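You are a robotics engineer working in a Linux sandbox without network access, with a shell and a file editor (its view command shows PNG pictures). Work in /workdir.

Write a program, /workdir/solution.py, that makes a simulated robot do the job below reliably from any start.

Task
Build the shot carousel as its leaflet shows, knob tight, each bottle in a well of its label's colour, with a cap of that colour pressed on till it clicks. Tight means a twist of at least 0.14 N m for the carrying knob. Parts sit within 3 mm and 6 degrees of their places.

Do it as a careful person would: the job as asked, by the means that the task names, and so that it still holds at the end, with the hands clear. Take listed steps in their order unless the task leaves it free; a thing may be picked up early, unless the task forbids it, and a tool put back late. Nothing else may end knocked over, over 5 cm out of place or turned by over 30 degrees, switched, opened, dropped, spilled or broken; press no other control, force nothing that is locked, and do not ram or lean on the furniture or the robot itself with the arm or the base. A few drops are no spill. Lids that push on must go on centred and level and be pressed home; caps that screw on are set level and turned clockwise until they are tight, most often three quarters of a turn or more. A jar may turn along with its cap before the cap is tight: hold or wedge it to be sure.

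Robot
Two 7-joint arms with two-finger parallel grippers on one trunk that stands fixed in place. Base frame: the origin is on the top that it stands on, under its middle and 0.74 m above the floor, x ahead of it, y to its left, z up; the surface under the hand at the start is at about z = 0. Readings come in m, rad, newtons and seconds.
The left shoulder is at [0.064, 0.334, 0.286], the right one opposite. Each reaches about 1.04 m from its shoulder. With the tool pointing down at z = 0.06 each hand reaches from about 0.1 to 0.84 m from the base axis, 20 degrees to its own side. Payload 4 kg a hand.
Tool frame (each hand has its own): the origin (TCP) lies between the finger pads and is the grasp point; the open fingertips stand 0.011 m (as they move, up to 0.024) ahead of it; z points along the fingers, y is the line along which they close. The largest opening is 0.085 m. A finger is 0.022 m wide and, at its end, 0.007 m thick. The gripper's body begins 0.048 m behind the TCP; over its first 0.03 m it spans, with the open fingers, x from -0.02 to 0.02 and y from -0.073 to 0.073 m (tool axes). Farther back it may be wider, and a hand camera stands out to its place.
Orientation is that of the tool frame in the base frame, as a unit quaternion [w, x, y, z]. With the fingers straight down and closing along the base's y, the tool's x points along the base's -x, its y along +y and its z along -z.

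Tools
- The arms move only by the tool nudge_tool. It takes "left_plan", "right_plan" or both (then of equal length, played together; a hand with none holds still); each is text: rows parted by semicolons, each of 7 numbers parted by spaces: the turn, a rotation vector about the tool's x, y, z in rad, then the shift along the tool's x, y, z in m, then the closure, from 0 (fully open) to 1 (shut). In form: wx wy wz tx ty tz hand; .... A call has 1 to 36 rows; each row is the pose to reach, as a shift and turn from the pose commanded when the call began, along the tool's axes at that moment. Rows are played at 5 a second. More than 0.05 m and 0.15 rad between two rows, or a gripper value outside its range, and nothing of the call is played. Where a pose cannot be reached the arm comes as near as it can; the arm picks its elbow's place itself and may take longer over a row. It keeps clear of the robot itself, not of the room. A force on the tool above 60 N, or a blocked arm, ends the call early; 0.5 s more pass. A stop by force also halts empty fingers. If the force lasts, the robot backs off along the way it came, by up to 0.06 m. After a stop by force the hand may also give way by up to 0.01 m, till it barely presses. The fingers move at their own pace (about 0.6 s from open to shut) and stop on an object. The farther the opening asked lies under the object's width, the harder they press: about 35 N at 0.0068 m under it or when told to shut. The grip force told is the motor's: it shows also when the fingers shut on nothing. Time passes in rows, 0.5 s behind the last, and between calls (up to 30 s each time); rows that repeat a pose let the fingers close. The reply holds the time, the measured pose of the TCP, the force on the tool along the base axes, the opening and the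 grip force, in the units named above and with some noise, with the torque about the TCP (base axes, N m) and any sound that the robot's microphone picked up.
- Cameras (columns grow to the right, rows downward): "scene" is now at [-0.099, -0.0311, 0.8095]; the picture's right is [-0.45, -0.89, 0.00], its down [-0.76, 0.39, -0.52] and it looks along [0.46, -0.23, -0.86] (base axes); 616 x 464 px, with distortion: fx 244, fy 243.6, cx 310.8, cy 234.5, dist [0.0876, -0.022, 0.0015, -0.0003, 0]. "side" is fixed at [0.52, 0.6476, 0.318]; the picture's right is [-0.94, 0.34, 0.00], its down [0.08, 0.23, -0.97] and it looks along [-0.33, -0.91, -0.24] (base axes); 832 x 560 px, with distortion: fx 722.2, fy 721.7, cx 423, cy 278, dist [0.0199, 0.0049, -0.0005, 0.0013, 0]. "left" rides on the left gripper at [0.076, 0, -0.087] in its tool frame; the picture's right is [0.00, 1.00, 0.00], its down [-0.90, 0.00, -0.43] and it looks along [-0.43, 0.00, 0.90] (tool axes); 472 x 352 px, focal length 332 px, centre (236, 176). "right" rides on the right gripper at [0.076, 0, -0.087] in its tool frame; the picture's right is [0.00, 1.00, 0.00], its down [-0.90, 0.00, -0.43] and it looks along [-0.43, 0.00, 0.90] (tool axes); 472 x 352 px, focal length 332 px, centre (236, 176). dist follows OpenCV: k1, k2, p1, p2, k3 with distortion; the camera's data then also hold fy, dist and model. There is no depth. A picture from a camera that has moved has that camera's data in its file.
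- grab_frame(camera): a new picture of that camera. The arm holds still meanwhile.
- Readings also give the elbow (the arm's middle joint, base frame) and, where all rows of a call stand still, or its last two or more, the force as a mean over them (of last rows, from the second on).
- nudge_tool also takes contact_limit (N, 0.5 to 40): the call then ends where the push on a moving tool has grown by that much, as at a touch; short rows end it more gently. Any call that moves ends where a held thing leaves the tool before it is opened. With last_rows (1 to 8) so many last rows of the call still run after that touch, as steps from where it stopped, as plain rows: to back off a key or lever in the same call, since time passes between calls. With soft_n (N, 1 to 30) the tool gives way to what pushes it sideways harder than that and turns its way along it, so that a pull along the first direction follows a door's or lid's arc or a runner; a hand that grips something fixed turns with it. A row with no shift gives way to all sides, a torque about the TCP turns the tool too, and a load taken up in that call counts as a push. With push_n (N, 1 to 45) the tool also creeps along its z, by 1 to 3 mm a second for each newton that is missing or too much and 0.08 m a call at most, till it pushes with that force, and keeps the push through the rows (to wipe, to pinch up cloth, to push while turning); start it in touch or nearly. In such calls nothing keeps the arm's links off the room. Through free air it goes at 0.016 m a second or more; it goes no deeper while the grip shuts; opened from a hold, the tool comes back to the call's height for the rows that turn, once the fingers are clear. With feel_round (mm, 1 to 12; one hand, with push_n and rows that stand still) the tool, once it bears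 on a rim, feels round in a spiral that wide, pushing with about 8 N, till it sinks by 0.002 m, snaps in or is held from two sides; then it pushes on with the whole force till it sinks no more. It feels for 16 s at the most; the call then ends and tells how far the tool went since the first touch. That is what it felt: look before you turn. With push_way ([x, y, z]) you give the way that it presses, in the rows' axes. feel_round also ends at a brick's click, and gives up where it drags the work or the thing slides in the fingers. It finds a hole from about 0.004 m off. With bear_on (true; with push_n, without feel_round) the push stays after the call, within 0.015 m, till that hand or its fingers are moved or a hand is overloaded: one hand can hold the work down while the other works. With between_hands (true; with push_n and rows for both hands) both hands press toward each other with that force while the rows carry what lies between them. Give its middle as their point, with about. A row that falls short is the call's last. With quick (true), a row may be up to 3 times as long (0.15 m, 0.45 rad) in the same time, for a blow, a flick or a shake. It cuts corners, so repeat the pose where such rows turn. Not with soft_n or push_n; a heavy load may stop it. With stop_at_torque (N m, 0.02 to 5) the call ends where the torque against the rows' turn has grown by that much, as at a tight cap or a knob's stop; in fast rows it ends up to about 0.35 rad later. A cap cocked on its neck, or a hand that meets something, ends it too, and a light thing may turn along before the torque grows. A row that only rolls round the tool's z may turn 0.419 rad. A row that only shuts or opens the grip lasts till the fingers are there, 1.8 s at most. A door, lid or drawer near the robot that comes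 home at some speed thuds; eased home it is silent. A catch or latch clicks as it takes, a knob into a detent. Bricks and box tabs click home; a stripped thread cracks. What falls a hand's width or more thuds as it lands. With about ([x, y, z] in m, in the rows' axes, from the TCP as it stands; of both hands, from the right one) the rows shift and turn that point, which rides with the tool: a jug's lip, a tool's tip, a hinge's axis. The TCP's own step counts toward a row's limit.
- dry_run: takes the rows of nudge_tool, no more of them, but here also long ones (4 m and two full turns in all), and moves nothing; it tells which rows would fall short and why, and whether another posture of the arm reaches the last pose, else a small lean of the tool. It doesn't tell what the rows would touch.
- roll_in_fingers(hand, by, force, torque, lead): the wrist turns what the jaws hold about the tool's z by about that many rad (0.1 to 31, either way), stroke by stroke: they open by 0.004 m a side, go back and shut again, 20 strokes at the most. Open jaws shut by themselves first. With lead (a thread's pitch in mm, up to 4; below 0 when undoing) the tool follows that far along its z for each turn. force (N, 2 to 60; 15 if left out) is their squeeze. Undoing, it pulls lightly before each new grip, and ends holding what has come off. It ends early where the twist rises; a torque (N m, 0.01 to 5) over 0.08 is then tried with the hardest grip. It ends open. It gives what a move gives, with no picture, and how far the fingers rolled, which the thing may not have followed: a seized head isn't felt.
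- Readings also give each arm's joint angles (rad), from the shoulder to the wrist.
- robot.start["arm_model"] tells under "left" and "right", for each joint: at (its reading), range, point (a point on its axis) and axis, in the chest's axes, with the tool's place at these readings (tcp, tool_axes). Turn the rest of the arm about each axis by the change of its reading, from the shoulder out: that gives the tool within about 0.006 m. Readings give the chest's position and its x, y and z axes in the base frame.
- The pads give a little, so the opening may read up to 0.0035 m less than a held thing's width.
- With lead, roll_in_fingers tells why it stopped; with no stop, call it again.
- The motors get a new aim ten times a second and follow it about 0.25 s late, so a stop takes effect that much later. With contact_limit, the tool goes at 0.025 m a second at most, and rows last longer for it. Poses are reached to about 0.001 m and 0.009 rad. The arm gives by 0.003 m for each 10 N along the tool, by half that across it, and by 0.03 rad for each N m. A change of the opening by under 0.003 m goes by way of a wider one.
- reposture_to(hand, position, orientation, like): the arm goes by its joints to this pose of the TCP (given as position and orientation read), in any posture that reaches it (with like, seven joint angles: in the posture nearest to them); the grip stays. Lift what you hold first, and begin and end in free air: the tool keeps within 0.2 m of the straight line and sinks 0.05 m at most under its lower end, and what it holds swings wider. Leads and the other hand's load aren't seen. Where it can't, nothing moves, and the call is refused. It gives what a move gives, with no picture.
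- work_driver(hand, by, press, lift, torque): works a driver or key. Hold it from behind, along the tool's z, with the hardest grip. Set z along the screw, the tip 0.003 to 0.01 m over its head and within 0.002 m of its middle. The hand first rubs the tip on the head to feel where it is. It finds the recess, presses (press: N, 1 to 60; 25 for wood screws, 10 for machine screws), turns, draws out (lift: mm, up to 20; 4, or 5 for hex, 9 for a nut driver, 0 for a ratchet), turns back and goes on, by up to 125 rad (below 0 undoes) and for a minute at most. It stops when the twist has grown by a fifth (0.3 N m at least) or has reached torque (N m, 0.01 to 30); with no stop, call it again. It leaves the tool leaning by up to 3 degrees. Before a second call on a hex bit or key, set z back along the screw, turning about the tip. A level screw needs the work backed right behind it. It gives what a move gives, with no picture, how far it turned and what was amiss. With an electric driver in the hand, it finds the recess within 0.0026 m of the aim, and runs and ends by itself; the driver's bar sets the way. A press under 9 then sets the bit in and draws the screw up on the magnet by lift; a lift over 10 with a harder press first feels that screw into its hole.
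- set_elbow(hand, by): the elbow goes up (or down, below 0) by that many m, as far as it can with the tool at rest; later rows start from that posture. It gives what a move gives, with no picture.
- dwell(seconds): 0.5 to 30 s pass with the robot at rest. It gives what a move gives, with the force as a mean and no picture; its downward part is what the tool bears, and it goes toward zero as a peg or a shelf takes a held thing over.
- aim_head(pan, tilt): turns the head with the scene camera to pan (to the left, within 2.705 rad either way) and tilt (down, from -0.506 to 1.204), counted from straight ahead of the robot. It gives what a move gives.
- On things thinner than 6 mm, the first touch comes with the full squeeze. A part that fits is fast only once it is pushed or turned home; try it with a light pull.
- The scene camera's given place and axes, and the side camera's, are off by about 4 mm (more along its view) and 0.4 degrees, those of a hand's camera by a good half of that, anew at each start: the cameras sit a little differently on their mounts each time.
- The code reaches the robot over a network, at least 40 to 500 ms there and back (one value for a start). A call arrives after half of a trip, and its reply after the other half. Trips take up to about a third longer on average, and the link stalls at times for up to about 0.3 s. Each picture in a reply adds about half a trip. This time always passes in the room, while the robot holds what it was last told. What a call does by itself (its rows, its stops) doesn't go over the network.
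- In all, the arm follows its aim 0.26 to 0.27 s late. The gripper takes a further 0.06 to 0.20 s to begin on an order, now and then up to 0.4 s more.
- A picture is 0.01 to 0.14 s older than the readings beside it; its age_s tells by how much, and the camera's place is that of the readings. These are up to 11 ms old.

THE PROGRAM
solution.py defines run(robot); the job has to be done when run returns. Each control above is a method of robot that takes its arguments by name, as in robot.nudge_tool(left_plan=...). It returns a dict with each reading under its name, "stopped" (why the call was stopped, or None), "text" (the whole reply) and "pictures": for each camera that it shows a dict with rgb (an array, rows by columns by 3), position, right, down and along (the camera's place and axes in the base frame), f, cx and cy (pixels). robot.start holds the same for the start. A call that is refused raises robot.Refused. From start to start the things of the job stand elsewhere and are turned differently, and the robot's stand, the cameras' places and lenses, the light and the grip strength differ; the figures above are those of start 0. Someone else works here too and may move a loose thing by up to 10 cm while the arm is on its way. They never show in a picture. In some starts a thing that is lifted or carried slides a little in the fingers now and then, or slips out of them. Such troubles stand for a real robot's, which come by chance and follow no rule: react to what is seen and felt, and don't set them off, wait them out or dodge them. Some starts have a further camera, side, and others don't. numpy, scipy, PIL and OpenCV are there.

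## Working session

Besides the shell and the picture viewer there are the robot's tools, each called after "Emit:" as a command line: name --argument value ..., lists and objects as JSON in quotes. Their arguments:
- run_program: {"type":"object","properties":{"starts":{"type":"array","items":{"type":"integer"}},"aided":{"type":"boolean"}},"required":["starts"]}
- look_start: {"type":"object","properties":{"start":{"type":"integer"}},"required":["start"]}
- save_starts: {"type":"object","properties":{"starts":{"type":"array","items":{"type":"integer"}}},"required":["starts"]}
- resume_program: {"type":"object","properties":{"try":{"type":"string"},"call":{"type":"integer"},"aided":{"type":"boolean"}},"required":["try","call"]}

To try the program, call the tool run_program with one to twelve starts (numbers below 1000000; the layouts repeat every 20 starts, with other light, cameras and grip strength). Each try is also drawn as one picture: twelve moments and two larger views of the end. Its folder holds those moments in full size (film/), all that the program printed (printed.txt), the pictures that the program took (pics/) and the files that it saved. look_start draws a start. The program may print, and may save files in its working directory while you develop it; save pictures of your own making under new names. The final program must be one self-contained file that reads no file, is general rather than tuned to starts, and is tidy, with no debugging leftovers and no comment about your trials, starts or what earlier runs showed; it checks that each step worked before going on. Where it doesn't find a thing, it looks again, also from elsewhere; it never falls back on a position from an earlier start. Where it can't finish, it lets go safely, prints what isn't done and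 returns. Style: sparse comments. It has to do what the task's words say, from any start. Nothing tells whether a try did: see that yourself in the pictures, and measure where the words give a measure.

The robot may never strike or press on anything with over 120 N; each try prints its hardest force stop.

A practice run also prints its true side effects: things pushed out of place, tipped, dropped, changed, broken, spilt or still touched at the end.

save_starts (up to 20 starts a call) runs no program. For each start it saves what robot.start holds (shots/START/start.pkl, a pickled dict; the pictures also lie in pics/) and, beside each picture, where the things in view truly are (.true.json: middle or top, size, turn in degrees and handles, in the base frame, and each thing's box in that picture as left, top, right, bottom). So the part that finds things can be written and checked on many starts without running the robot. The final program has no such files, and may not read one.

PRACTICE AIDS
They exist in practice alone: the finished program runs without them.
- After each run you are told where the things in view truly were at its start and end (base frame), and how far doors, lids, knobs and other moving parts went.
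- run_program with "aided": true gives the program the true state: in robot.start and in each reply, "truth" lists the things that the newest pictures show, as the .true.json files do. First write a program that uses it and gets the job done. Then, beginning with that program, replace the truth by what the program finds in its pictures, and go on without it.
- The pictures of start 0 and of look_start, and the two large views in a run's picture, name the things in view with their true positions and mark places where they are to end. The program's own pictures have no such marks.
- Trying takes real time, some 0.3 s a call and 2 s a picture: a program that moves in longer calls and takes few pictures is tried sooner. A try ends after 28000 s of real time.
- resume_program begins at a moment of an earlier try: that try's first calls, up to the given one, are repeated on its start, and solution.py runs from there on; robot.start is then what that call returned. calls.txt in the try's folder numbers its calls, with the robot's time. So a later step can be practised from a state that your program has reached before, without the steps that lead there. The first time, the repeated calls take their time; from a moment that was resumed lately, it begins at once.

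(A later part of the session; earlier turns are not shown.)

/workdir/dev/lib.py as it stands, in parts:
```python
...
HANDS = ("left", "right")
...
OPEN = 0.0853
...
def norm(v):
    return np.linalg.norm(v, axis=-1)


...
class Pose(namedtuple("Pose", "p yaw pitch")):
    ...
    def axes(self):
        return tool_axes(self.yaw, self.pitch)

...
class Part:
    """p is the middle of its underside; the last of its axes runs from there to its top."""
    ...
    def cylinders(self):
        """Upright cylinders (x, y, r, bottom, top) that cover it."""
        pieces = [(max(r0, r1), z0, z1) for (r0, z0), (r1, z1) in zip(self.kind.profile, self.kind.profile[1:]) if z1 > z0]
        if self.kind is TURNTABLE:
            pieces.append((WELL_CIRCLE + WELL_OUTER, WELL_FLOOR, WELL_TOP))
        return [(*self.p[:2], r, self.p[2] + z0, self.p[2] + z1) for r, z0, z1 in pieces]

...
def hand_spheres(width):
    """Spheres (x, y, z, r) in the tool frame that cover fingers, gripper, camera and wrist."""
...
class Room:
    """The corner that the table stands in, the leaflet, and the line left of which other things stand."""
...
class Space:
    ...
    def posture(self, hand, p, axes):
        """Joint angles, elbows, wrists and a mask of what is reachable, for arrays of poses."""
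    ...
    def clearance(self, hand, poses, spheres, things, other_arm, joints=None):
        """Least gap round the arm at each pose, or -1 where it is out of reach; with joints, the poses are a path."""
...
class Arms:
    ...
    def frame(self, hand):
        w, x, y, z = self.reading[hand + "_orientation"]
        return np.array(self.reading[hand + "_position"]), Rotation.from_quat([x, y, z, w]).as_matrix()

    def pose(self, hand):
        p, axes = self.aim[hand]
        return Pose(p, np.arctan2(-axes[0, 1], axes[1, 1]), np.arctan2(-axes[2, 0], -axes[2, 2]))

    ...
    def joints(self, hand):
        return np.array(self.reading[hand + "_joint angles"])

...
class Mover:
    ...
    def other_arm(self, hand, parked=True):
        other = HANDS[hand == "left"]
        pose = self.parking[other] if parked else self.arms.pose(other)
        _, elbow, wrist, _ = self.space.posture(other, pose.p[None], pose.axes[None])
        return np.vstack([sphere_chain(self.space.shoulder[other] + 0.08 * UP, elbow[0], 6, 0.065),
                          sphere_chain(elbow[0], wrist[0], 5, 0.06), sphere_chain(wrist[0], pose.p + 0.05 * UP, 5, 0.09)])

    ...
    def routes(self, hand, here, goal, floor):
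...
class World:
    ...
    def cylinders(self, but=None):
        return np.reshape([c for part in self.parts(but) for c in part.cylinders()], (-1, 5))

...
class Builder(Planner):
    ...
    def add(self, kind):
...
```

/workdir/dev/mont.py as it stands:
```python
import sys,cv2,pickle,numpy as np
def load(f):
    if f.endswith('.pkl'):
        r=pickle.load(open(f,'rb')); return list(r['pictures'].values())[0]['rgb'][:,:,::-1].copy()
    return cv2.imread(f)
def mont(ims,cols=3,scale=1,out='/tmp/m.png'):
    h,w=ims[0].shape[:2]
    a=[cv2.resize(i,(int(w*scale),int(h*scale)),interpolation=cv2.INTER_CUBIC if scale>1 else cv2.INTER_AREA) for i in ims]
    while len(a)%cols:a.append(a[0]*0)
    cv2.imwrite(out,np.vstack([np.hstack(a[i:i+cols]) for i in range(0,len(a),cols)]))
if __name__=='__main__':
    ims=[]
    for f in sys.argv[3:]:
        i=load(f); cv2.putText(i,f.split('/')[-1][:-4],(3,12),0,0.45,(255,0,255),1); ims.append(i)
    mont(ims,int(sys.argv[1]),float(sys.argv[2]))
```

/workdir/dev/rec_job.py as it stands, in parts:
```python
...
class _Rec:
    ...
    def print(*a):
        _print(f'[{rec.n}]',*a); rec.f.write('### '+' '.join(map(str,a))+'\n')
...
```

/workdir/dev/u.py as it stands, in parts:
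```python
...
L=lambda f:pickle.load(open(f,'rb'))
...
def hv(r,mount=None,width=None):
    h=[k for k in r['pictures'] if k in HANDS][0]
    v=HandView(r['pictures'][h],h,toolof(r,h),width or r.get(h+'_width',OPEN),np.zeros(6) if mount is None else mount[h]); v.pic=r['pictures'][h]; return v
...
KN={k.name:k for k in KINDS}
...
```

Emit:
run_program --starts '[20,21,22,23,24,25,26,27,28,29]'

```text
start 20: the program ran to its end; ended at 1229 s after 638 calls; force stops 0; side effects: none; picture: runs/015_start20/film.png
truly, at the start (base frame, m): carousel foot middle [0.183, -0.168, 0.075], turned -153.0 degrees; bearing ring middle [0.48, -0.055, 0.006], turned -89.0 degrees; day turntable middle [0.229, 0.09, 0.027], turned -10.0 degrees; ginger shot bottle middle [0.398, -0.432, 0.042], turned -9.0 degrees; turmeric shot bottle middle [0.337, -0.184, 0.042], turned 149.0 degrees; ginger shot bottle middle [0.25, -0.455, 0.042], turned -113.0 degrees; turmeric shot bottle middle [0.087, -0.451, 0.042], turned -149.0 degrees; ginger shot bottle middle [0.429, -0.18, 0.042], turned 27.0 degrees; turmeric shot bottle middle [0.491, -0.319, 0.042], turned -154.0 degrees; ginger shot bottle middle [0.151, -0.308, 0.042], turned -160.0 degrees; column sleeve middle [0.348, -0.117, 0.025], turned -57.0 degrees; green shot cap middle [0.451, -0.12, 0.009], turned -96.0 degrees; orange shot cap middle [0.46, -0.26, 0.009], turned -10.0 degrees; green shot cap middle [0.237, -0.315, 0.009], turned -148.0 degrees; orange shot cap middle [0.325, -0.466, 0.009], turned -107.0 degrees; green shot cap middle [0.187, -0.381, 0.009], turned -34.0 degrees
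truly, at the end (base frame, m): carousel foot middle [0.183, -0.168, 0.075], turned -153.0 degrees; bearing ring middle [0.183, -0.169, 0.026], turned -105.0 degrees; day turntable middle [0.183, -0.168, 0.059], turned -10.0 degrees; ginger shot bottle middle [0.219, -0.115, 0.08], turned 51.0 degrees; turmeric shot bottle middle [0.337, -0.184, 0.042], turned 149.0 degrees; ginger shot bottle middle [0.192, -0.483, 0.018], turned -60.0 degrees; turmeric shot bottle middle [0.087, -0.451, 0.042], turned -149.0 degrees; ginger shot bottle middle [0.469, -0.218, 0.018], turned 46.0 degrees; turmeric shot bottle middle [0.491, -0.319, 0.042], turned -154.0 degrees; ginger shot bottle middle [0.125, -0.144, 0.08], turned 5.0 degrees; column sleeve middle [0.183, -0.169, 0.111], turned -102.0 degrees; green shot cap middle [0.451, -0.12, 0.009], turned -96.0 degrees; orange shot cap middle [0.46, -0.26, 0.009], turned -10.0 degrees; green shot cap middle [0.237, -0.315, 0.009], turned -148.0 degrees; orange shot cap middle [0.325, -0.466, 0.009], turned -107.0 degrees; green shot cap middle [0.187, -0.381, 0.009], turned -34.0 degrees
[95] Trying again: the bearing ring is not in the fingers.
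[189] Trying again: the ginger bottle is not in the fingers.
[220] Trying again: the right hand was stopped on its way: stopped in row 10 (right hand): the held thing left the tool; the commanded pose is now the measured one.
[220] Trying again: the ginger bottle is not in the fingers.
[391] Trying again: no loose ginger bottle was found.
[510] Trying again: no loose ginger bottle was found.
[552] Trying again: the carousel was not found.
[594] Trying again: the carousel was not found.
[636] Stopping: the carousel was not found.
[638] Not done: 2 x ginger bottle not in place; 3 x turmeric bottle not in place; 4 x green cap not in place; 3 x orange cap not in place.
real 1236 cpu 80

start 21: the program ran to its end; ended at 17 s after 49 calls; force stops 0; side effects: none; picture: runs/015_start21/film.png
truly, at the start (base frame, m): carousel foot middle [0.299, 0.115, 0.075], turned -86.0 degrees; bearing ring middle [0.436, 0.169, 0.006], turned -80.0 degrees; day turntable middle [0.244, 0.337, 0.027], turned -81.0 degrees; ginger shot bottle middle [0.127, 0.097, 0.042], turned 143.0 degrees; turmeric shot bottle middle [0.115, -0.07, 0.042], turned 89.0 degrees; ginger shot bottle middle [0.28, -0.139, 0.042], turned -79.0 degrees; turmeric shot bottle middle [0.326, -0.013, 0.042], turned 80.0 degrees; ginger shot bottle middle [0.442, -0.27, 0.042], turned 31.0 degrees; turmeric shot bottle middle [0.521, -0.19, 0.042], turned 45.0 degrees; ginger shot bottle middle [0.32, -0.323, 0.042], turned -90.0 degrees; column sleeve middle [0.447, -0.182, 0.025], turned 141.0 degrees; green shot cap middle [0.131, -0.169, 0.009], turned 114.0 degrees; orange shot cap middle [0.361, -0.1, 0.009], turned -173.0 degrees; green shot cap middle [0.211, -0.142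, 0.009], turned 35.0 degrees; orange shot cap middle [0.17, 0.014, 0.009], turned 57.0 degrees; green shot cap middle [0.235, -0.057, 0.009], turned 30.0 degrees
truly, at the end (base frame, m): carousel foot middle [0.299, 0.115, 0.075], turned -86.0 degrees; bearing ring middle [0.436, 0.169, 0.006], turned -80.0 degrees; day turntable middle [0.244, 0.337, 0.027], turned -81.0 degrees; ginger shot bottle middle [0.127, 0.097, 0.042], turned 143.0 degrees; turmeric shot bottle middle [0.115, -0.07, 0.042], turned 89.0 degrees; ginger shot bottle middle [0.28, -0.139, 0.042], turned -79.0 degrees; turmeric shot bottle middle [0.326, -0.013, 0.042], turned 80.0 degrees; ginger shot bottle middle [0.442, -0.27, 0.042], turned 31.0 degrees; turmeric shot bottle middle [0.521, -0.19, 0.042], turned 45.0 degrees; ginger shot bottle middle [0.32, -0.323, 0.042], turned -90.0 degrees; column sleeve middle [0.447, -0.182, 0.025], turned 141.0 degrees; green shot cap middle [0.131, -0.169, 0.009], turned 114.0 degrees; orange shot cap middle [0.361, -0.1, 0.009], turned -173.0 degrees; green shot cap middle [0.211, -0.142, 0.009], turned 35.0 degrees; orange shot cap middle [0.17, 0.014, 0.009], turned 57.0 degrees; green shot cap middle [0.235, -0.057, 0.009], turned 30.0 degrees
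[27] Stopping: the right hand finds no way to its parking place.
[49] While getting clear: the right hand finds no way to its parking place.
[49] Not done: 1 x turntable not in place; 4 x ginger bottle not in place; 3 x turmeric bottle not in place; 1 x sleeve not in place; 1 x knob not in place; 1 x bearing ring not in place; 4 x green cap not in place; 3 x orange cap not in place; knob not tight.
real 34 cpu 2

start 22: the program ran to its end; ended at 33 s after 53 calls; force stops 0; side effects: none; picture: runs/015_start22/film.png
truly, at the start (base frame, m): carousel foot middle [0.328, 0.07, 0.075], turned -87.0 degrees; bearing ring middle [0.466, 0.292, 0.006], turned -99.0 degrees; day turntable middle [0.309, 0.273, 0.027], turned -90.0 degrees; ginger shot bottle middle [0.382, -0.277, 0.042], turned 89.0 degrees; turmeric shot bottle middle [0.079, -0.208, 0.042], turned 108.0 degrees; ginger shot bottle middle [0.297, -0.21, 0.042], turned 82.0 degrees; turmeric shot bottle middle [0.369, -0.136, 0.042], turned -170.0 degrees; ginger shot bottle middle [0.331, -0.067, 0.042], turned 159.0 degrees; turmeric shot bottle middle [0.572, -0.313, 0.042], turned -157.0 degrees; ginger shot bottle middle [0.446, -0.208, 0.042], turned -161.0 degrees; column sleeve middle [0.453, 0.153, 0.025], turned 80.0 degrees; green shot cap middle [0.602, -0.227, 0.009], turned 105.0 degrees; orange shot cap middle [0.23, -0.069, 0.009], turned -58.0 degrees; green shot cap middle [0.393, -0.377, 0.009], turned 68.0 degrees; orange shot cap middle [0.192, -0.015, 0.009], turned -92.0 degrees; green shot cap middle [0.214, -0.197, 0.009], turned -179.0 degrees
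truly, at the end (base frame, m): carousel foot middle [0.328, 0.07, 0.075], turned -87.0 degrees; bearing ring middle [0.466, 0.292, 0.006], turned -99.0 degrees; day turntable middle [0.309, 0.273, 0.027], turned -90.0 degrees; ginger shot bottle middle [0.382, -0.277, 0.042], turned 89.0 degrees; turmeric shot bottle middle [0.079, -0.208, 0.042], turned 108.0 degrees; ginger shot bottle middle [0.297, -0.21, 0.042], turned 82.0 degrees; turmeric shot bottle middle [0.369, -0.136, 0.042], turned -170.0 degrees; ginger shot bottle middle [0.331, -0.067, 0.042], turned 159.0 degrees; turmeric shot bottle middle [0.572, -0.313, 0.042], turned -157.0 degrees; ginger shot bottle middle [0.446, -0.208, 0.042], turned -161.0 degrees; column sleeve middle [0.453, 0.153, 0.025], turned 80.0 degrees; green shot cap middle [0.602, -0.227, 0.009], turned 105.0 degrees; orange shot cap middle [0.23, -0.069, 0.009], turned -58.0 degrees; green shot cap middle [0.393, -0.377, 0.009], turned 68.0 degrees; orange shot cap middle [0.192, -0.015, 0.009], turned -92.0 degrees; green shot cap middle [0.214, -0.197, 0.009], turned -179.0 degrees
[29] Stopping: the right hand finds no way to its parking place.
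[53] While getting clear: the right hand finds no way to its parking place.
[53] Not done: 1 x turntable not in place; 4 x ginger bottle not in place; 3 x turmeric bottle not in place; 1 x sleeve not in place; 1 x knob not in place; 1 x bearing ring not in place; 4 x green cap not in place; 3 x orange cap not in place; knob not tight.
real 47 cpu 1

start 23: the program ran to its end; ended at 1592 s after 761 calls; force stops 0; side effects: none; picture: runs/015_start23/film.png
truly, at the start (base frame, m): carousel foot middle [0.35, 0.069, 0.075], turned -95.0 degrees; bearing ring middle [0.475, 0.185, 0.006], turned -90.0 degrees; day turntable middle [0.321, 0.297, 0.027], turned -89.0 degrees; ginger shot bottle middle [0.175, 0.02, 0.042], turned -171.0 degrees; turmeric shot bottle middle [0.307, -0.331, 0.042], turned 72.0 degrees; ginger shot bottle middle [0.25, -0.202, 0.042], turned 79.0 degrees; turmeric shot bottle middle [0.421, -0.235, 0.042], turned 171.0 degrees; ginger shot bottle middle [0.153, -0.118, 0.042], turned 95.0 degrees; turmeric shot bottle middle [0.417, -0.086, 0.042], turned -24.0 degrees; ginger shot bottle middle [0.428, -0.371, 0.042], turned -110.0 degrees; column sleeve middle [0.36, -0.056, 0.025], turned 0.0 degrees; green shot cap middle [0.249, -0.129, 0.009], turned -73.0 degrees; orange shot cap middle [0.416, -0.165, 0.009], turned 122.0 degrees; green shot cap middle [0.357, -0.151, 0.009], turned 87.0 degrees; orange shot cap middle [0.086, -0.208, 0.009], turned 30.0 degrees; green shot cap middle [0.153, -0.203, 0.009], turned -99.0 degrees
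truly, at the end (base frame, m): carousel foot middle [0.344, 0.077, 0.075], turned -95.0 degrees; bearing ring middle [0.344, 0.077, 0.026], turned -126.0 degrees; day turntable middle [0.344, 0.078, 0.059], turned -104.0 degrees; ginger shot bottle middle [0.294, 0.039, 0.08], turned -164.0 degrees; turmeric shot bottle middle [0.316, 0.136, 0.08], turned 176.0 degrees; ginger shot bottle middle [0.282, 0.093, 0.08], turned 121.0 degrees; turmeric shot bottle middle [0.405, 0.09, 0.08], turned -10.0 degrees; ginger shot bottle middle [0.391, 0.039, 0.08], turned -154.0 degrees; turmeric shot bottle middle [0.343, 0.014, 0.08], turned 43.0 degrees; ginger shot bottle middle [0.371, 0.135, 0.08], turned -46.0 degrees; column sleeve middle [0.344, 0.078, 0.111], turned 4.0 degrees; green shot cap middle [0.391, 0.039, 0.116], turned 1.0 degrees; orange shot cap middle [0.402, -0.315, 0.009], turned 167.0 degrees; green shot cap middle [0.294, 0.039, 0.116], turned 146.0 degrees; orange shot cap middle [0.086, -0.208, 0.009], turned 30.0 degrees; green shot cap middle [0.282, 0.093, 0.116], turned -57.0 degrees
[81] Trying again: the bearing ring is not in the fingers.
[92] Trying again: the bearing ring is not in the fingers.
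[310] Trying again: the ginger bottle does not go down to its place.
[565] Trying again: the carousel is not where it was.
[620] Trying again: the carousel was not found.
[666] Trying again: the carousel was not found.
[712] Trying again: the carousel was not found.
[759] Stopping: the carousel was not found.
[761] Not done: 2 x orange cap not in place.
real 1933 cpu 69

start 24: the program ran to its end; ended at 95 s after 61 calls; force stops 0; side effects: none; picture: runs/015_start24/film.png
truly, at the start (base frame, m): carousel foot middle [0.322, 0.088, 0.075], turned -93.0 degrees; bearing ring middle [0.496, 0.266, 0.006], turned -93.0 degrees; day turntable middle [0.328, 0.337, 0.027], turned -84.0 degrees; ginger shot bottle middle [0.418, -0.16, 0.042], turned 110.0 degrees; turmeric shot bottle middle [0.219, -0.05, 0.042], turned -90.0 degrees; ginger shot bottle middle [0.154, -0.08, 0.042], turned 57.0 degrees; turmeric shot bottle middle [0.575, -0.231, 0.042], turned -139.0 degrees; ginger shot bottle middle [0.325, -0.102, 0.042], turned -95.0 degrees; turmeric shot bottle middle [0.24, -0.211, 0.042], turned -71.0 degrees; ginger shot bottle middle [0.32, -0.173, 0.042], turned 32.0 degrees; column sleeve middle [0.452, 0.149, 0.025], turned 42.0 degrees; green shot cap middle [0.434, -0.245, 0.009], turned 63.0 degrees; orange shot cap middle [0.153, 0.143, 0.009], turned -33.0 degrees; green shot cap middle [0.084, -0.167, 0.009], turned 27.0 degrees; orange shot cap middle [0.482, -0.116, 0.009], turned -84.0 degrees; green shot cap middle [0.554, -0.16, 0.009], turned -34.0 degrees
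truly, at the end (base frame, m): carousel foot middle [0.322, 0.088, 0.075], turned -93.0 degrees; bearing ring middle [0.496, 0.266, 0.006], turned -93.0 degrees; day turntable middle [0.328, 0.337, 0.027], turned -84.0 degrees; ginger shot bottle middle [0.418, -0.16, 0.042], turned 110.0 degrees; turmeric shot bottle middle [0.219, -0.05, 0.042], turned -90.0 degrees; ginger shot bottle middle [0.154, -0.08, 0.042], turned 57.0 degrees; turmeric shot bottle middle [0.575, -0.231, 0.042], turned -139.0 degrees; ginger shot bottle middle [0.325, -0.102, 0.042], turned -95.0 degrees; turmeric shot bottle middle [0.24, -0.211, 0.042], turned -71.0 degrees; ginger shot bottle middle [0.32, -0.173, 0.042], turned 32.0 degrees; column sleeve middle [0.452, 0.149, 0.025], turned 42.0 degrees; green shot cap middle [0.434, -0.245, 0.009], turned 63.0 degrees; orange shot cap middle [0.153, 0.143, 0.009], turned -33.0 degrees; green shot cap middle [0.084, -0.167, 0.009], turned 27.0 degrees; orange shot cap middle [0.482, -0.116, 0.009], turned -84.0 degrees; green shot cap middle [0.554, -0.16, 0.009], turned -34.0 degrees
[61] Stopping: the right hand finds no way to its parking place.
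[61] While getting clear: the right hand finds no way to its parking place.
[61] Not done: 1 x turntable not in place; 4 x ginger bottle not in place; 3 x turmeric bottle not in place; 1 x sleeve not in place; 1 x knob not in place; 1 x bearing ring not in place; 4 x green cap not in place; 3 x orange cap not in place; knob not tight.
real 98 cpu 8

start 25: the program ran to its end; ended at 24 s after 53 calls; force stops 0; side effects: none; picture: runs/015_start25/film.png
truly, at the start (base frame, m): carousel foot middle [0.341, 0.072, 0.075], turned 87.0 degrees; bearing ring middle [0.468, 0.113, 0.006], turned 83.0 degrees; day turntable middle [0.301, 0.292, 0.027], turned -6.0 degrees; ginger shot bottle middle [0.297, -0.059, 0.042], turned 15.0 degrees; turmeric shot bottle middle [0.185, 0.045, 0.042], turned 21.0 degrees; ginger shot bottle middle [0.069, -0.067, 0.042], turned 147.0 degrees; turmeric shot bottle middle [0.412, -0.271, 0.042], turned 1.0 degrees; ginger shot bottle middle [0.654, -0.159, 0.042], turned -29.0 degrees; turmeric shot bottle middle [0.475, -0.012, 0.042], turned 19.0 degrees; ginger shot bottle middle [0.489, -0.077, 0.042], turned 57.0 degrees; column sleeve middle [0.366, -0.108, 0.025], turned 66.0 degrees; green shot cap middle [0.341, -0.165, 0.009], turned 147.0 degrees; orange shot cap middle [0.426, -0.168, 0.009], turned -40.0 degrees; green shot cap middle [0.224, -0.02, 0.009], turned 126.0 degrees; orange shot cap middle [0.193, -0.111, 0.009], turned 118.0 degrees; green shot cap middle [0.337, -0.23, 0.009], turned -57.0 degrees
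truly, at the end (base frame, m): carousel foot middle [0.341, 0.072, 0.075], turned 87.0 degrees; bearing ring middle [0.468, 0.113, 0.006], turned 83.0 degrees; day turntable middle [0.301, 0.292, 0.027], turned -6.0 degrees; ginger shot bottle middle [0.297, -0.059, 0.042], turned 15.0 degrees; turmeric shot bottle middle [0.185, 0.045, 0.042], turned 21.0 degrees; ginger shot bottle middle [0.069, -0.067, 0.042], turned 147.0 degrees; turmeric shot bottle middle [0.412, -0.271, 0.042], turned 1.0 degrees; ginger shot bottle middle [0.654, -0.159, 0.042], turned -29.0 degrees; turmeric shot bottle middle [0.475, -0.012, 0.042], turned 19.0 degrees; ginger shot bottle middle [0.489, -0.077, 0.042], turned 57.0 degrees; column sleeve middle [0.366, -0.108, 0.025], turned 66.0 degrees; green shot cap middle [0.341, -0.165, 0.009], turned 147.0 degrees; orange shot cap middle [0.426, -0.168, 0.009], turned -40.0 degrees; green shot cap middle [0.224, -0.02, 0.009], turned 126.0 degrees; orange shot cap middle [0.193, -0.111, 0.009], turned 118.0 degrees; green shot cap middle [0.337, -0.23, 0.009], turned -57.0 degrees
[29] Stopping: the right hand finds no way to its parking place.
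[53] While getting clear: the right hand finds no way to its parking place.
[53] Not done: 1 x turntable not in place; 4 x ginger bottle not in place; 3 x turmeric bottle not in place; 1 x sleeve not in place; 1 x knob not in place; 1 x bearing ring not in place; 4 x green cap not in place; 3 x orange cap not in place; knob not tight.
real 41 cpu 2

start 26: the program ran to its end; ended at 1279 s after 717 calls; force stops 0; side effects: none; picture: runs/015_start26/film.png
truly, at the start (base frame, m): carousel foot middle [0.299, 0.051, 0.075], turned -95.0 degrees; bearing ring middle [0.477, 0.193, 0.006], turned -103.0 degrees; day turntable middle [0.297, 0.284, 0.027], turned -104.0 degrees; ginger shot bottle middle [0.146, 0.081, 0.042], turned 66.0 degrees; turmeric shot bottle middle [0.365, -0.188, 0.042], turned 34.0 degrees; ginger shot bottle middle [0.233, -0.32, 0.042], turned -115.0 degrees; turmeric shot bottle middle [0.412, -0.122, 0.042], turned -15.0 degrees; ginger shot bottle middle [0.491, -0.051, 0.042], turned 155.0 degrees; turmeric shot bottle middle [0.596, -0.258, 0.042], turned -113.0 degrees; ginger shot bottle middle [0.251, -0.191, 0.042], turned 54.0 degrees; column sleeve middle [0.444, 0.02, 0.025], turned 173.0 degrees; green shot cap middle [0.28, -0.069, 0.009], turned 80.0 degrees; orange shot cap middle [0.17, -0.33, 0.009], turned -113.0 degrees; green shot cap middle [0.392, -0.342, 0.009], turned -41.0 degrees; orange shot cap middle [0.216, -0.094, 0.009], turned -77.0 degrees; green shot cap middle [0.114, -0.025, 0.009], turned -159.0 degrees
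truly, at the end (base frame, m): carousel foot middle [0.299, 0.051, 0.075], turned -96.0 degrees; bearing ring middle [0.299, 0.05, 0.026], turned 146.0 degrees; day turntable middle [0.298, 0.05, 0.059], turned -108.0 degrees; ginger shot bottle middle [0.239, 0.069, 0.08], turned 92.0 degrees; turmeric shot bottle middle [0.332, 0.103, 0.08], turned 1.0 degrees; ginger shot bottle middle [0.233, -0.32, 0.042], turned -115.0 degrees; turmeric shot bottle middle [0.292, -0.012, 0.08], turned 43.0 degrees; ginger shot bottle middle [0.343, 0.006, 0.08], turned -147.0 degrees; turmeric shot bottle middle [0.361, 0.057, 0.08], turned 22.0 degrees; ginger shot bottle middle [0.245, 0.017, 0.08], turned 143.0 degrees; column sleeve middle [0.3, 0.051, 0.111], turned 175.0 degrees; green shot cap middle [0.14, -0.184, 0.009], turned 35.0 degrees; orange shot cap middle [0.17, -0.33, 0.009], turned -113.0 degrees; green shot cap middle [0.392, -0.342, 0.009], turned -41.0 degrees; orange shot cap middle [0.216, -0.094, 0.009], turned -77.0 degrees; green shot cap middle [0.114, -0.025, 0.009], turned -159.0 degrees
[438] Trying again: the turmeric bottle is not where it was.
[574] Trying again: no loose turmeric bottle was found.
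[621] Trying again: the carousel was not found.
[667] Trying again: the carousel was not found.
[715] Stopping: the carousel was not found.
[717] Not done: 1 x turmeric bottle not in place; 4 x green cap not in place; 3 x orange cap not in place.
real 1411 cpu 65

start 27: the program ran to its end; ended at 1277 s after 645 calls; force stops 0; side effects: none; picture: runs/015_start27/film.png
truly, at the start (base frame, m): carousel foot middle [0.281, -0.048, 0.075], turned 6.0 degrees; bearing ring middle [0.391, 0.169, 0.006], turned 99.0 degrees; day turntable middle [0.219, 0.174, 0.027], turned -92.0 degrees; ginger shot bottle middle [0.277, -0.344, 0.042], turned 1.0 degrees; turmeric shot bottle middle [0.445, -0.453, 0.042], turned -34.0 degrees; ginger shot bottle middle [0.405, -0.234, 0.042], turned -40.0 degrees; turmeric shot bottle middle [0.39, -0.379, 0.042], turned -67.0 degrees; ginger shot bottle middle [0.409, -0.094, 0.042], turned -39.0 degrees; turmeric shot bottle middle [0.497, -0.114, 0.042], turned -68.0 degrees; ginger shot bottle middle [0.185, -0.378, 0.042], turned 26.0 degrees; column sleeve middle [0.41, -0.17, 0.025], turned 20.0 degrees; green shot cap middle [0.227, -0.182, 0.009], turned -109.0 degrees; orange shot cap middle [0.184, -0.301, 0.009], turned 176.0 degrees; green shot cap middle [0.259, -0.267, 0.009], turned 116.0 degrees; orange shot cap middle [0.127, -0.127, 0.009], turned -20.0 degrees; green shot cap middle [0.292, -0.437, 0.009], turned 137.0 degrees
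truly, at the end (base frame, m): carousel foot middle [0.278, -0.046, 0.075], turned 9.0 degrees; bearing ring middle [0.278, -0.045, 0.026], turned 110.0 degrees; day turntable middle [0.279, -0.046, 0.059], turned -83.0 degrees; ginger shot bottle middle [0.216, -0.053, 0.08], turned -138.0 degrees; turmeric shot bottle middle [0.234, 0.0, 0.08], turned 62.0 degrees; ginger shot bottle middle [0.245, -0.099, 0.08], turned -36.0 degrees; turmeric shot bottle middle [0.332, -0.011, 0.08], turned 102.0 degrees; ginger shot bottle middle [0.339, -0.065, 0.08], turned -34.0 degrees; turmeric shot bottle middle [0.3, -0.105, 0.08], turned -78.0 degrees; ginger shot bottle middle [0.287, 0.018, 0.08], turned 108.0 degrees; column sleeve middle [0.279, -0.046, 0.111], turned -66.0 degrees; green shot cap middle [0.245, -0.099, 0.116], turned -107.0 degrees; orange shot cap middle [0.184, -0.301, 0.009], turned 176.0 degrees; green shot cap middle [0.216, -0.053, 0.116], turned 120.0 degrees; orange shot cap middle [0.127, -0.127, 0.009], turned -20.0 degrees; green shot cap middle [0.319, -0.412, 0.009], turned 135.0 degrees
[217] Trying again: there is no way to the ginger bottle.
[317] Trying again: there is no way to carry the turmeric bottle.
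[447] Trying again: the carousel is not where it was.
[504] Trying again: the carousel was not found.
[550] Trying again: the carousel was not found.
[597] Trying again: the carousel was not found.
[643] Stopping: the carousel was not found.
[645] Not done: 1 x green cap not in place; 3 x orange cap not in place; knob not tight.
real 1503 cpu 59

start 28: the program ran to its end; ended at 1406 s after 651 calls; force stops 0; side effects: none; picture: runs/015_start28/film.png
truly, at the start (base frame, m): carousel foot middle [0.339, 0.049, 0.075], turned -87.0 degrees; bearing ring middle [0.484, 0.301, 0.006], turned -161.0 degrees; day turntable middle [0.279, 0.285, 0.027], turned 83.0 degrees; ginger shot bottle middle [0.487, 0.139, 0.042], turned 138.0 degrees; turmeric shot bottle middle [0.407, -0.21, 0.042], turned -14.0 degrees; ginger shot bottle middle [0.141, 0.042, 0.042], turned -13.0 degrees; turmeric shot bottle middle [0.277, -0.232, 0.042], turned 121.0 degrees; ginger shot bottle middle [0.5, -0.073, 0.042], turned -177.0 degrees; turmeric shot bottle middle [0.418, -0.306, 0.042], turned 153.0 degrees; ginger shot bottle middle [0.277, -0.37, 0.042], turned -179.0 degrees; column sleeve middle [0.49, -0.169, 0.025], turned -65.0 degrees; green shot cap middle [0.292, -0.141, 0.009], turned -26.0 degrees; orange shot cap middle [0.485, 0.06, 0.009], turned -167.0 degrees; green shot cap middle [0.159, -0.212, 0.009], turned 45.0 degrees; orange shot cap middle [0.388, -0.09, 0.009], turned -73.0 degrees; green shot cap middle [0.213, -0.048, 0.009], turned -132.0 degrees
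truly, at the end (base frame, m): carousel foot middle [0.4, -0.01, 0.075], turned -70.0 degrees; bearing ring middle [0.401, -0.009, 0.026], turned 81.0 degrees; day turntable middle [0.4, -0.01, 0.059], turned -178.0 degrees; ginger shot bottle middle [0.398, 0.053, 0.08], turned 139.0 degrees; turmeric shot bottle middle [0.431, -0.066, 0.08], turned 75.0 degrees; ginger shot bottle middle [0.376, -0.067, 0.08], turned -102.0 degrees; turmeric shot bottle middle [0.341, -0.026, 0.08], turned -119.0 degrees; ginger shot bottle middle [0.463, -0.021, 0.08], turned -127.0 degrees; turmeric shot bottle middle [0.402, -0.254, 0.018], turned -164.0 degrees; ginger shot bottle middle [0.35, 0.028, 0.08], turned -28.0 degrees; column sleeve middle [0.401, -0.01, 0.111], turned -33.0 degrees; green shot cap middle [0.292, -0.141, 0.009], turned -26.0 degrees; orange shot cap middle [0.497, -0.386, 0.009], turned -17.0 degrees; green shot cap middle [0.159, -0.212, 0.009], turned 45.0 degrees; orange shot cap middle [0.618, -0.246, 0.009], turned -120.0 degrees; green shot cap middle [0.213, -0.048, 0.009], turned -132.0 degrees
[117] Trying again: the fingers did not close on the turntable.
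[158] Trying again: the turntable does not go down to its place.
[424] Trying again: the right hand was stopped on its way: stopped in row 8 (right hand): the held thing left the tool; the commanded pose is now the measured one.
[424] Trying again: the turmeric bottle is not in the fingers.
[559] Trying again: no loose turmeric bottle was found.
[603] Trying again: the carousel was not found.
[649] Stopping: the carousel was not found.
[651] Not done: 1 x turmeric bottle not in place; 4 x green cap not in place; 3 x orange cap not in place.
real 1573 cpu 60

start 29: the program ran to its end; ended at 97 s after 61 calls; force stops 0; side effects: none; picture: runs/015_start29/film.png
truly, at the start (base frame, m): carousel foot middle [0.32, 0.107, 0.075], turned -92.0 degrees; bearing ring middle [0.49, 0.279, 0.006], turned -92.0 degrees; day turntable middle [0.325, 0.351, 0.027], turned -89.0 degrees; ginger shot bottle middle [0.244, -0.031, 0.042], turned 156.0 degrees; turmeric shot bottle middle [0.382, -0.109, 0.042], turned -172.0 degrees; ginger shot bottle middle [0.298, -0.279, 0.042], turned -87.0 degrees; turmeric shot bottle middle [0.445, -0.196, 0.042], turned 68.0 degrees; ginger shot bottle middle [0.47, -0.094, 0.042], turned 146.0 degrees; turmeric shot bottle middle [0.23, -0.183, 0.042], turned 19.0 degrees; ginger shot bottle middle [0.559, -0.199, 0.042], turned 91.0 degrees; column sleeve middle [0.498, 0.095, 0.025], turned 40.0 degrees; green shot cap middle [0.275, -0.114, 0.009], turned 115.0 degrees; orange shot cap middle [0.309, -0.013, 0.009], turned 109.0 degrees; green shot cap middle [0.062, -0.207, 0.009], turned -48.0 degrees; orange shot cap middle [0.12, -0.12, 0.009], turned -94.0 degrees; green shot cap middle [0.23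, -0.264, 0.009], turned 5.0 degrees
truly, at the end (base frame, m): carousel foot middle [0.32, 0.107, 0.075], turned -92.0 degrees; bearing ring middle [0.49, 0.279, 0.006], turned -92.0 degrees; day turntable middle [0.325, 0.351, 0.027], turned -89.0 degrees; ginger shot bottle middle [0.244, -0.031, 0.042], turned 156.0 degrees; turmeric shot bottle middle [0.382, -0.109, 0.042], turned -172.0 degrees; ginger shot bottle middle [0.298, -0.279, 0.042], turned -87.0 degrees; turmeric shot bottle middle [0.445, -0.196, 0.042], turned 68.0 degrees; ginger shot bottle middle [0.47, -0.094, 0.042], turned 146.0 degrees; turmeric shot bottle middle [0.23, -0.183, 0.042], turned 19.0 degrees; ginger shot bottle middle [0.559, -0.199, 0.042], turned 91.0 degrees; column sleeve middle [0.498, 0.095, 0.025], turned 40.0 degrees; green shot cap middle [0.275, -0.114, 0.009], turned 115.0 degrees; orange shot cap middle [0.309, -0.013, 0.009], turned 109.0 degrees; green shot cap middle [0.062, -0.207, 0.009], turned -48.0 degrees; orange shot cap middle [0.12, -0.12, 0.009], turned -94.0 degrees; green shot cap middle [0.23, -0.264, 0.009], turned 5.0 degrees
[61] Stopping: the right hand finds no way to its parking place.
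[61] While getting clear: the right hand finds no way to its parking place.
[61] Not done: 1 x turntable not in place; 4 x ginger bottle not in place; 3 x turmeric bottle not in place; 1 x sleeve not in place; 1 x knob not in place; 1 x bearing ring not in place; 4 x green cap not in place; 3 x orange cap not in place; knob not tight.
real 96 cpu 9
```

```bash
cd /workdir
for s in 21 22 24 29; do echo == $s; grep -v "would_reach" runs/015_start$s/log.txt | tail -4 | cut -c1-200;  grep "would_reach" runs/015_start$s/log.txt | cut -c1-420 | head -2; done
```

```text
== 21
5 measure_room/park/travel t11 l [301.2, 532.2, 439.6] F[-0.1, 1.1, 0.3] Tz0.01 w85.0  
### Stopping: the right hand finds no way to its parking place.
### While getting clear: the right hand finds no way to its parking place.
### Not done: 1 x turntable not in place; 4 x ginger bottle not in place; 3 x turmeric bottle not in place; 1 x sleeve not in place; 1 x knob not in place; 1 x bearing ring not in place; 4 x green cap
6 park/travel/find_route/would_reach right hand would fall short: row 3, 4, 5, 6 (row 3: joint 6, 7 at its end (1 is at the shoulder); short by 0.016 m and 0.367 rad; another posture of the arm reaches the last pose)
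7 park/travel/find_route/would_reach right hand would fall short: row 5, 6, 7, 8 (row 5: joint 6, 7 at its end (1 is at the shoulder); short by 0.015 m and 0.419 rad; another posture of the arm reaches the last pose)
== 22
5 measure_room/park/travel t12 l [300.3, 532.3, 439.8] F[0.7, 0.0, 0.5] Tz-0.01 w85.3  
### Stopping: the right hand finds no way to its parking place.
### While getting clear: the right hand finds no way to its parking place.
### Not done: 1 x turntable not in place; 4 x ginger bottle not in place; 3 x turmeric bottle not in place; 1 x sleeve not in place; 1 x knob not in place; 1 x bearing ring not in place; 4 x green cap
6 park/travel/find_route/would_reach right hand would fall short: row 3, 4, 5, 6 (row 3: joint 6, 7 at its end (1 is at the shoulder); short by 0.017 m and 0.262 rad; another posture of the arm reaches the last pose)
7 park/travel/find_route/would_reach right hand would fall short: row 5, 6, 7, 8 (row 5: joint 6, 7 at its end (1 is at the shoulder); short by 0.017 m and 0.279 rad; another posture of the arm reaches the last pose)
== 24
61 take_stock/view_of/picture PIC held=None
### Stopping: the right hand finds no way to its parking place.
### While getting clear: the right hand finds no way to its parking place.
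### Not done: 1 x turntable not in place; 4 x ginger bottle not in place; 3 x turmeric bottle not in place; 1 x sleeve not in place; 1 x knob not in place; 1 x bearing ring not in place; 4 x green cap
== 29
61 take_stock/view_of/picture PIC held=None
### Stopping: the right hand finds no way to its parking place.
### While getting clear: the right hand finds no way to its parking place.
### Not done: 1 x turntable not in place; 4 x ginger bottle not in place; 3 x turmeric bottle not in place; 1 x sleeve not in place; 1 x knob not in place; 1 x bearing ring not in place; 4 x green cap
```

```bash
cd /workdir && cat >> dev/u.py <<'EOF'
class _R:
    def dry_run(s,**k): return {'text':''}
def builder(f):
    r=L(f); s=r['state']; n=int(f.split('_start')[1].split('/')[0]); R=_R()
    R.start=r.get('start') or L(f'/workdir/shots/{n%20}/start.pkl'); b=Builder(R); b.arms.reading=r
    P=lambda t:Part(KN[t[0]],t[1],t[2])
    for h in HANDS: b.arms.aim[h]=b.arms.frame(h)
    b.space.room=s['room'] and Room(**s['room']); w=b.world; w.mounts=s['mounts']; w.loose={P(t):n for t,n in s['loose']}; w.built=[P(t) for t in s['built']]
    b.held=s['held'] and P(s['held']); h=[k for k in r['pictures'] if k in HANDS]
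    if h: b.hand=h[0]; b.view=hv(r,s['mounts'])
    return b
EOF
cat > /tmp/a.py <<'EOF'
from u import *
for s in (21,22,25):
    f=sorted(glob.glob(f'runs/015_start{s}/g*.pkl'))[0]; b=builder(f)
    print(s,b.arms.joints('right'),b.arms.pose('right'),b.space.posture('right',b.arms.pose('right').p[None],b.arms.pose('right').axes[None])[0])
print(b.robot.start['arm_model']['right']['range'])
for s in (24,29):
    b=builder(f'runs/015_start{s}/g0061.pkl'); h='right'
    print(s,b.arms.joints(h),b.arms.pose(h),b.space.room)
    things=np.add(b.world.cylinders(),[0,0,.012,0,.008])
    for legs in list(b.routes(h,b.arms.pose(h),b.parking[h],0.22))[::4]:
        path=[q for l in legs for q in l]
        st=hand_spheres(OPEN),things,b.other_arm(h,False)
        print((b.space.clearance(h,path,*st)*1000).round().astype(int),(b.space.clearance(h,path,*st,b.arms.joints(h))*1000).round().astype(int)[-8:])
for s in range(20):
    r=L(f'shots/{s}/start.pkl'); print(s,np.array(r['left_position']),np.array(r['left_joint angles'])[[2,6]],np.array(r['right_position']),np.array(r['right_joint angles'])[[2,6]])
EOF
dev/py /tmp/a.py
```

```text
21 [-1.888 -0.215 -1.847  1.731 -0.213  1.354 -3.058] Pose(p=array([ 0.3838, -0.2536,  0.3175]), yaw=np.float64(0.0019999993333337336), pitch=np.float64(0.0)) [[0.2322 0.0669 0.     1.7571 0.     1.3175 2.9114]]
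22 [ 0.651  0.283  0.778  1.775 -0.215  1.171 -2.951] Pose(p=array([ 0.4462, -0.3104,  0.2557]), yaw=np.float64(-0.0), pitch=np.float64(-0.0)) [[0.051  0.2404 0.     1.7548 0.     1.1465 3.0906]]
25 [ 0.515  0.421  0.709  1.552 -0.281  1.272 -2.906] Pose(p=array([ 0.5102, -0.3131,  0.2652]), yaw=np.float64(0.0019999973333397333), pitch=np.float64(0.0019999973333397333)) [[0.0376 0.3722 0.     1.5324 0.0001 1.235  3.106 ]]
[[-3.05433, 3.05433], [-2.19911, 2.19911], [-3.05433, 3.05433], [0.03491, 2.53073], [-3.05433, 3.05433], [-2.04204, 2.04204], [-3.05433, 3.05433]]
24 [-0.134  0.511 -1.354  2.044  0.695  1.073  1.323] Pose(p=array([ 0.3013, -0.098 ,  0.1966]), yaw=np.float64(-0.26077872397709256), pitch=np.float64(0.09999808026646415)) Room(right=np.float64(-0.44799999999999907), back=np.float64(0.7439999999999993), leaflet_front=np.float64(0.5479999999999995), leaflet_right=np.float64(-0.12399999999999878), left=np.float64(0.4741417007884693))
[94 84 84 71 61 52 45 40 37 35 34 35 36 37 38 40 41] [23 19 14 18 31 65 80 65]
[94 85 75 67 60 54 50 50 44 39 36 33 32 31 32 33 34 35 37 39 40 41] [-13  -8   0  11  31  73  80  65]
[94 84 84 84 84 85 85 86 86 87 87 87 88 88 88 88 88 78 70 63 57 52 48 45 43 42 41 41] [14 16 19 22 25 27 29 31]
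[94 85 75 67 60 54 50 50 51 53 55 56 58 60 62 64 65 67 68 70 71 71 63 56 50 46 43 42 41] [ 8  7  8 11 15 20 25 28]
[ 94  84  84  88  92  96 101 105 109 113 116 111  95  95 111  97  84  73  64  56  50  45  42  40  39  39  40  40  41] [31 32 33 34 34 34 34 32]
[94 85 75 67 60 54 50 50 54 59 63 68 73 77 82 86 91 96 96 83 72 62 54 48 44 41 40 39 40 40 41] [28 29 31 33 33 34 33 31]
29 [-0.124  0.62  -1.292  1.902  0.761  1.176  1.154] Pose(p=array([ 0.3606, -0.0986,  0.1969]), yaw=np.float64(-0.5266971434029605), pitch=np.float64(0.09849061553447043)) Room(right=np.float64(-0.43999999999999906), back=np.float64(0.7479999999999993), leaflet_front=np.float64(0.5439999999999995), leaflet_right=np.float64(-0.10399999999999876), left=np.float64(0.48829590994208805))
[ 96 100 100  87  75  64  55  48  42  38  35  33  32  32  32  32] [-29 -19  -7   3   9  13  13  10]
[ 96 101  93  87  81  76  73  73  65  57  51  46  42  38  36  34  33  32  32  32  32] [-22 -13  -4   3   8  11  11  10]
[ 96 100 100  98  95  93  91  89  87  85  83  81  79  77  76  76  67  60  54  48  44  40  37  35  34  33  32] [-3  1  5  9 13 16 19 21]
[ 96 101  93  87  81  76  73  73  71  70  68  67  66  65  64  63  63  62  61  60  60  53  47  42  38  35  33  32] [-5 -6 -4  0  5 10 15 19]
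[ 96 100 100 102 104 105 107 109 111 113 115 109 109 103  89  76  65  56  48  42  37  34  32  31  31  31  32  32] [20 22 23 25 26 26 25 22]
[ 96 101  93  87  81  76  73  73  74  76  77  79  80  82  84  86  88  88  75  64  54  46  40  36  33  32  31  31  32  32] [18 20 22 24 25 25 24 22]
0 [ 0.376  -0.0176  0.2576] [-0.126  2.264] [ 0.427  -0.4927  0.3226] [ 0.82  -2.505]
1 [0.3639 0.0948 0.3486] [-0.333  2.419] [ 0.4317 -0.3305  0.27  ] [-1.36  -2.211]
2 [0.542  0.04   0.3338] [-0.302  2.498] [ 0.463  -0.4229  0.2683] [ 1.018 -2.539]
3 [0.366  0.0867 0.331 ] [-0.3    2.407] [ 0.5162 -0.4041  0.3146] [ 1.08  -2.569]
4 [0.4267 0.1709 0.3454] [-0.552  2.601] [ 0.4332 -0.1539  0.3212] [-0.757  2.473]
5 [0.5706 0.0836 0.2533] [-0.717  2.393] [ 0.4025 -0.2224  0.2915] [-1.243  2.445]
6 [ 0.3753 -0.0282  0.2647] [-0.051  2.276] [ 0.3392 -0.3108  0.2655] [-1.216 -2.33 ]
7 [ 0.5436 -0.0033  0.3208] [-0.183  2.48 ] [ 0.4484 -0.5139  0.3002] [ 0.705 -2.471]
8 [0.449  0.099  0.2519] [-0.504  2.407] [ 0.3975 -0.2312  0.2863] [-1.257  2.468]
9 [0.4222 0.1822 0.3232] [-0.635  2.597] [ 0.4202 -0.1867  0.3444] [-0.819  2.564]
10 [0.4375 0.1415 0.2874] [-0.796  2.4  ] [ 0.3919 -0.2404  0.3063] [-1.295  2.529]
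11 [0.4393 0.1353 0.3169] [-0.517  2.513] [ 0.3991 -0.2281  0.2956] [-1.258  2.47 ]
12 [0.5369 0.084  0.3233] [-0.546  2.466] [ 0.4934 -0.3748  0.3488] [ 1.077 -2.681]
13 [0.5436 0.0034 0.3311] [-0.021  2.543] [ 0.452  -0.4344  0.2891] [ 0.974 -2.564]
14 [0.444  0.1192 0.3247] [-0.595  2.45 ] [ 0.5011 -0.352   0.2782] [ 1.171 -2.613]
15 [ 0.374  -0.0407  0.2573] [-0.058  2.253] [ 0.0646 -0.8016  0.2632] [ 0.333 -1.45 ]
16 [0.5164 0.1688 0.2564] [-0.75   2.477] [ 0.3964 -0.2329  0.2969] [-0.688  2.737]
17 [ 0.5424 -0.0366  0.2901] [0.059 2.513] [ 0.5046 -0.4664  0.3142] [ 1.044 -2.447]
18 [ 0.3758 -0.0153  0.2562] [-0.126  2.265] [ 0.4536 -0.6002  0.298 ] [ 0.518 -2.349]
19 [0.4167 0.1944 0.3482] [-0.41  2.7 ] [ 0.4356 -0.1478  0.2602] [-0.635  2.463]
```

```bash
cd /workdir && cat > /tmp/a.py <<'EOF'
from u import *
for s in (23,26,27,28):
    out={'left':[],'right':[]}
    for f in sorted(glob.glob(f'runs/015_start{s}/g*.pkl'))[2:75:2]:
        b=builder(f); h=b.hand; q=b.arms.pose(h)
        e=b.space.posture(h,q.p[None],q.axes[None])[1][0]
        out[h].append(int(1000*norm(e-b.arms.reading[h+'_elbow'])))
    print(s,out)
EOF
dev/py /tmp/a.py; L(){ awk -v a=$2 -v b=$3 '{if($1!="###")n=$1} n>=a && n<=b' runs/$1/log.txt | cut -c1-210 | sed 's/fetch\///'; }; L 015_start27 148 175; echo; L 015_start23 296 312
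```

```text
23 {'left': [11, 8, 49, 30, 8, 50, 24, 53, 14, 23, 40, 54, 5, 60, 21, 66, 78, 142, 153, 69], 'right': [6, 19, 5, 93, 63, 65, 53, 41, 40, 16, 55, 51, 6, 108, 76, 54, 97]}
26 {'left': [32, 22, 65, 10, 86, 83, 40, 89, 51, 6, 19, 8, 19], 'right': [8, 58, 72, 47, 110, 177, 167, 96, 171, 100, 79, 95, 75, 111, 99, 7, 9, 19, 3, 3, 7, 7, 55, 51]}
27 {'left': [29, 48, 47, 61, 77, 71, 1, 6, 13], 'right': [0, 8, 37, 15, 99, 125, 140, 124, 24, 22, 7, 372, 394, 50, 4, 231, 153, 184, 384, 365, 291, 188, 214, 109, 123, 80, 53, 2]}
28 {'left': [6, 5, 67, 19, 89, 43], 'right': [4, 27, 8, 75, 198, 118, 13, 1, 3, 16, 34, 48, 166, 206, 147, 152, 141, 140, 197, 160, 65, 82, 72, 55, 43, 52, 128, 71, 68, 30, 4]}
148 insert/lower/move t243 r [280.7, -47.1, 133.0] F[0.7, -0.2, 0.0] Tz-0.02 w28.0  stopped in row 2 (right hand): the force on the tool changed by as much as was asked
149 release/grip t244 r [280.7, -47.3, 133.0] F[-0.2, 0.0, -0.1] Tz0.02 w37.5  
150 withdraw/move t246 r [279.8, -47.6, 222.6] F[0.3, -0.9, 0.5] Tz0.02 w37.5  
152 confirm/picture PIC held=None
154 pick/travel t251 r [564.7, -319.2, 131.2] F[-0.8, 0.5, 1.5] Tz-0.01 w51.6  
156 pick/picture PIC held=None
157 pick/move t258 r [565.0, -319.4, 40.7] F[-0.4, -0.2, 0.4] Tz-0.01 w51.6  
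158 pick/grip t259 r [565.1, -319.4, 40.8] F[0.2, 0.7, 0.0] Tz0.03 w35.1  
159 pick/move t261 r [565.0, -319.6, 150.3] F[0.3, -0.4, -0.2] Tz-0.02 w35.1  
161 hover/carry/travel t264 r [280.5, -46.1, 225.3] F[-0.1, -0.3, -1.0] Tz0.0 w35.1  
163 hover/look_at_held/picture PIC held=('knob', [-0.5, 0.0, 40.8], -0.0)
164 insert t267 r [280.6, -45.5, 194.6] F[0.1, 0.8, 0.0] Tz0.0 w35.1  
165 insert/settle/move t268 r [279.6, -45.6, 195.5] F[-0.1, 1.3, -0.6] Tz0.0 w35.1  
166 insert/lower/move t270 r [280.4, -45.8, 184.8] F[0.4, 0.0, 0.5] Tz-0.02 w35.1  stopped in row 6 (right hand): the force on the tool changed by as much as was asked
167 tighten_knob t338 r [280.0, -46.3, 182.0] F[-0.8, -0.6, 0.4] Tz-0.02 w51.3  
168 tighten_knob t398 r [278.1, -45.7, 180.6] F[0.0, -0.5, -0.6] Tz0.01 w51.3  
169 tighten_knob t458 r [278.4, -45.7, 179.6] F[-1.0, -0.5, -0.8] Tz0.0 w51.3  
170 tighten_knob t489 r [278.4, -45.7, 180.0] F[-0.4, 0.2, 0.9] Tz0.04 w35.0  the arm has no room for the strokes
171 tighten_knob t552 r [278.1, -45.5, 178.8] F[-0.6, -0.6, 0.1] Tz-0.02 w51.6  
172 tighten_knob/grip t553 r [278.1, -45.5, 178.8] F[0.0, 0.1, 0.5] Tz0.02 w35.0  
173 tighten_knob/press t555 r [278.1, -45.5, 178.8] F[-2.7, -0.8, 12.1] Tz-0.04 w35.0  
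174 tighten_knob t558 r [278.1, -45.5, 178.7] F[-1.2, 2.2, 10.4] Tz0.01 w35.0  
175 tighten_knob/grip t559 r [278.1, -45.5, 178.7] F[-0.1, 0.4, -0.3] Tz0.01 w51.5  

297 insert/look_at_held/picture PIC held=('ginger bottle', [-1.3, 0.0, 91.0], 0.01)
298 insert/press t749 r [378.6, 126.6, 133.2] F[3.0, 1.6, 5.5] Tz0.01 w22.1  
299 insert/lower/move t750 r [378.8, 127.4, 133.6] F[0.4, -0.9, 2.1] Tz0.02 w22.1  stopped in row 4 (right hand): the force on the tool changed by as much as was asked
301 insert/look_at_held/picture PIC held=('ginger bottle', [-1.3, 0.0, 91.0], 0.01)
302 insert/press t769 r [377.4, 127.1, 132.3] F[3.0, 0.1, 6.1] Tz0.06 w22.4  
303 insert/lower/move t771 r [377.7, 127.3, 132.8] F[1.3, 1.3, 2.1] Tz0.02 w22.4  stopped in row 3 (right hand): the force on the tool changed by as much as was asked
305 insert/look_at_held/picture PIC held=('ginger bottle', [-1.3, 0.0, 91.0], 0.01)
306 insert/press t790 r [373.7, 129.9, 131.2] F[-1.2, 0.2, 7.3] Tz0.01 w22.4  
307 insert/lower/move t791 r [373.4, 129.8, 131.3] F[0.7, 0.3, 2.8] Tz-0.01 w22.4  stopped in row 3 (right hand): the force on the tool changed by as much as was asked
309 insert/look_at_held/picture PIC held=('ginger bottle', [-1.3, 0.0, 91.0], 0.01)
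310 insert/press t810 r [372.9, 129.0, 130.7] F[3.0, 0.7, 6.6] Tz0.06 w22.4  
### Trying again: the ginger bottle does not go down to its place.
311 recover/move t813 r [370.3, 128.7, 272.2] F[-0.3, 0.3, -0.7] Tz-0.03 w22.4  
```

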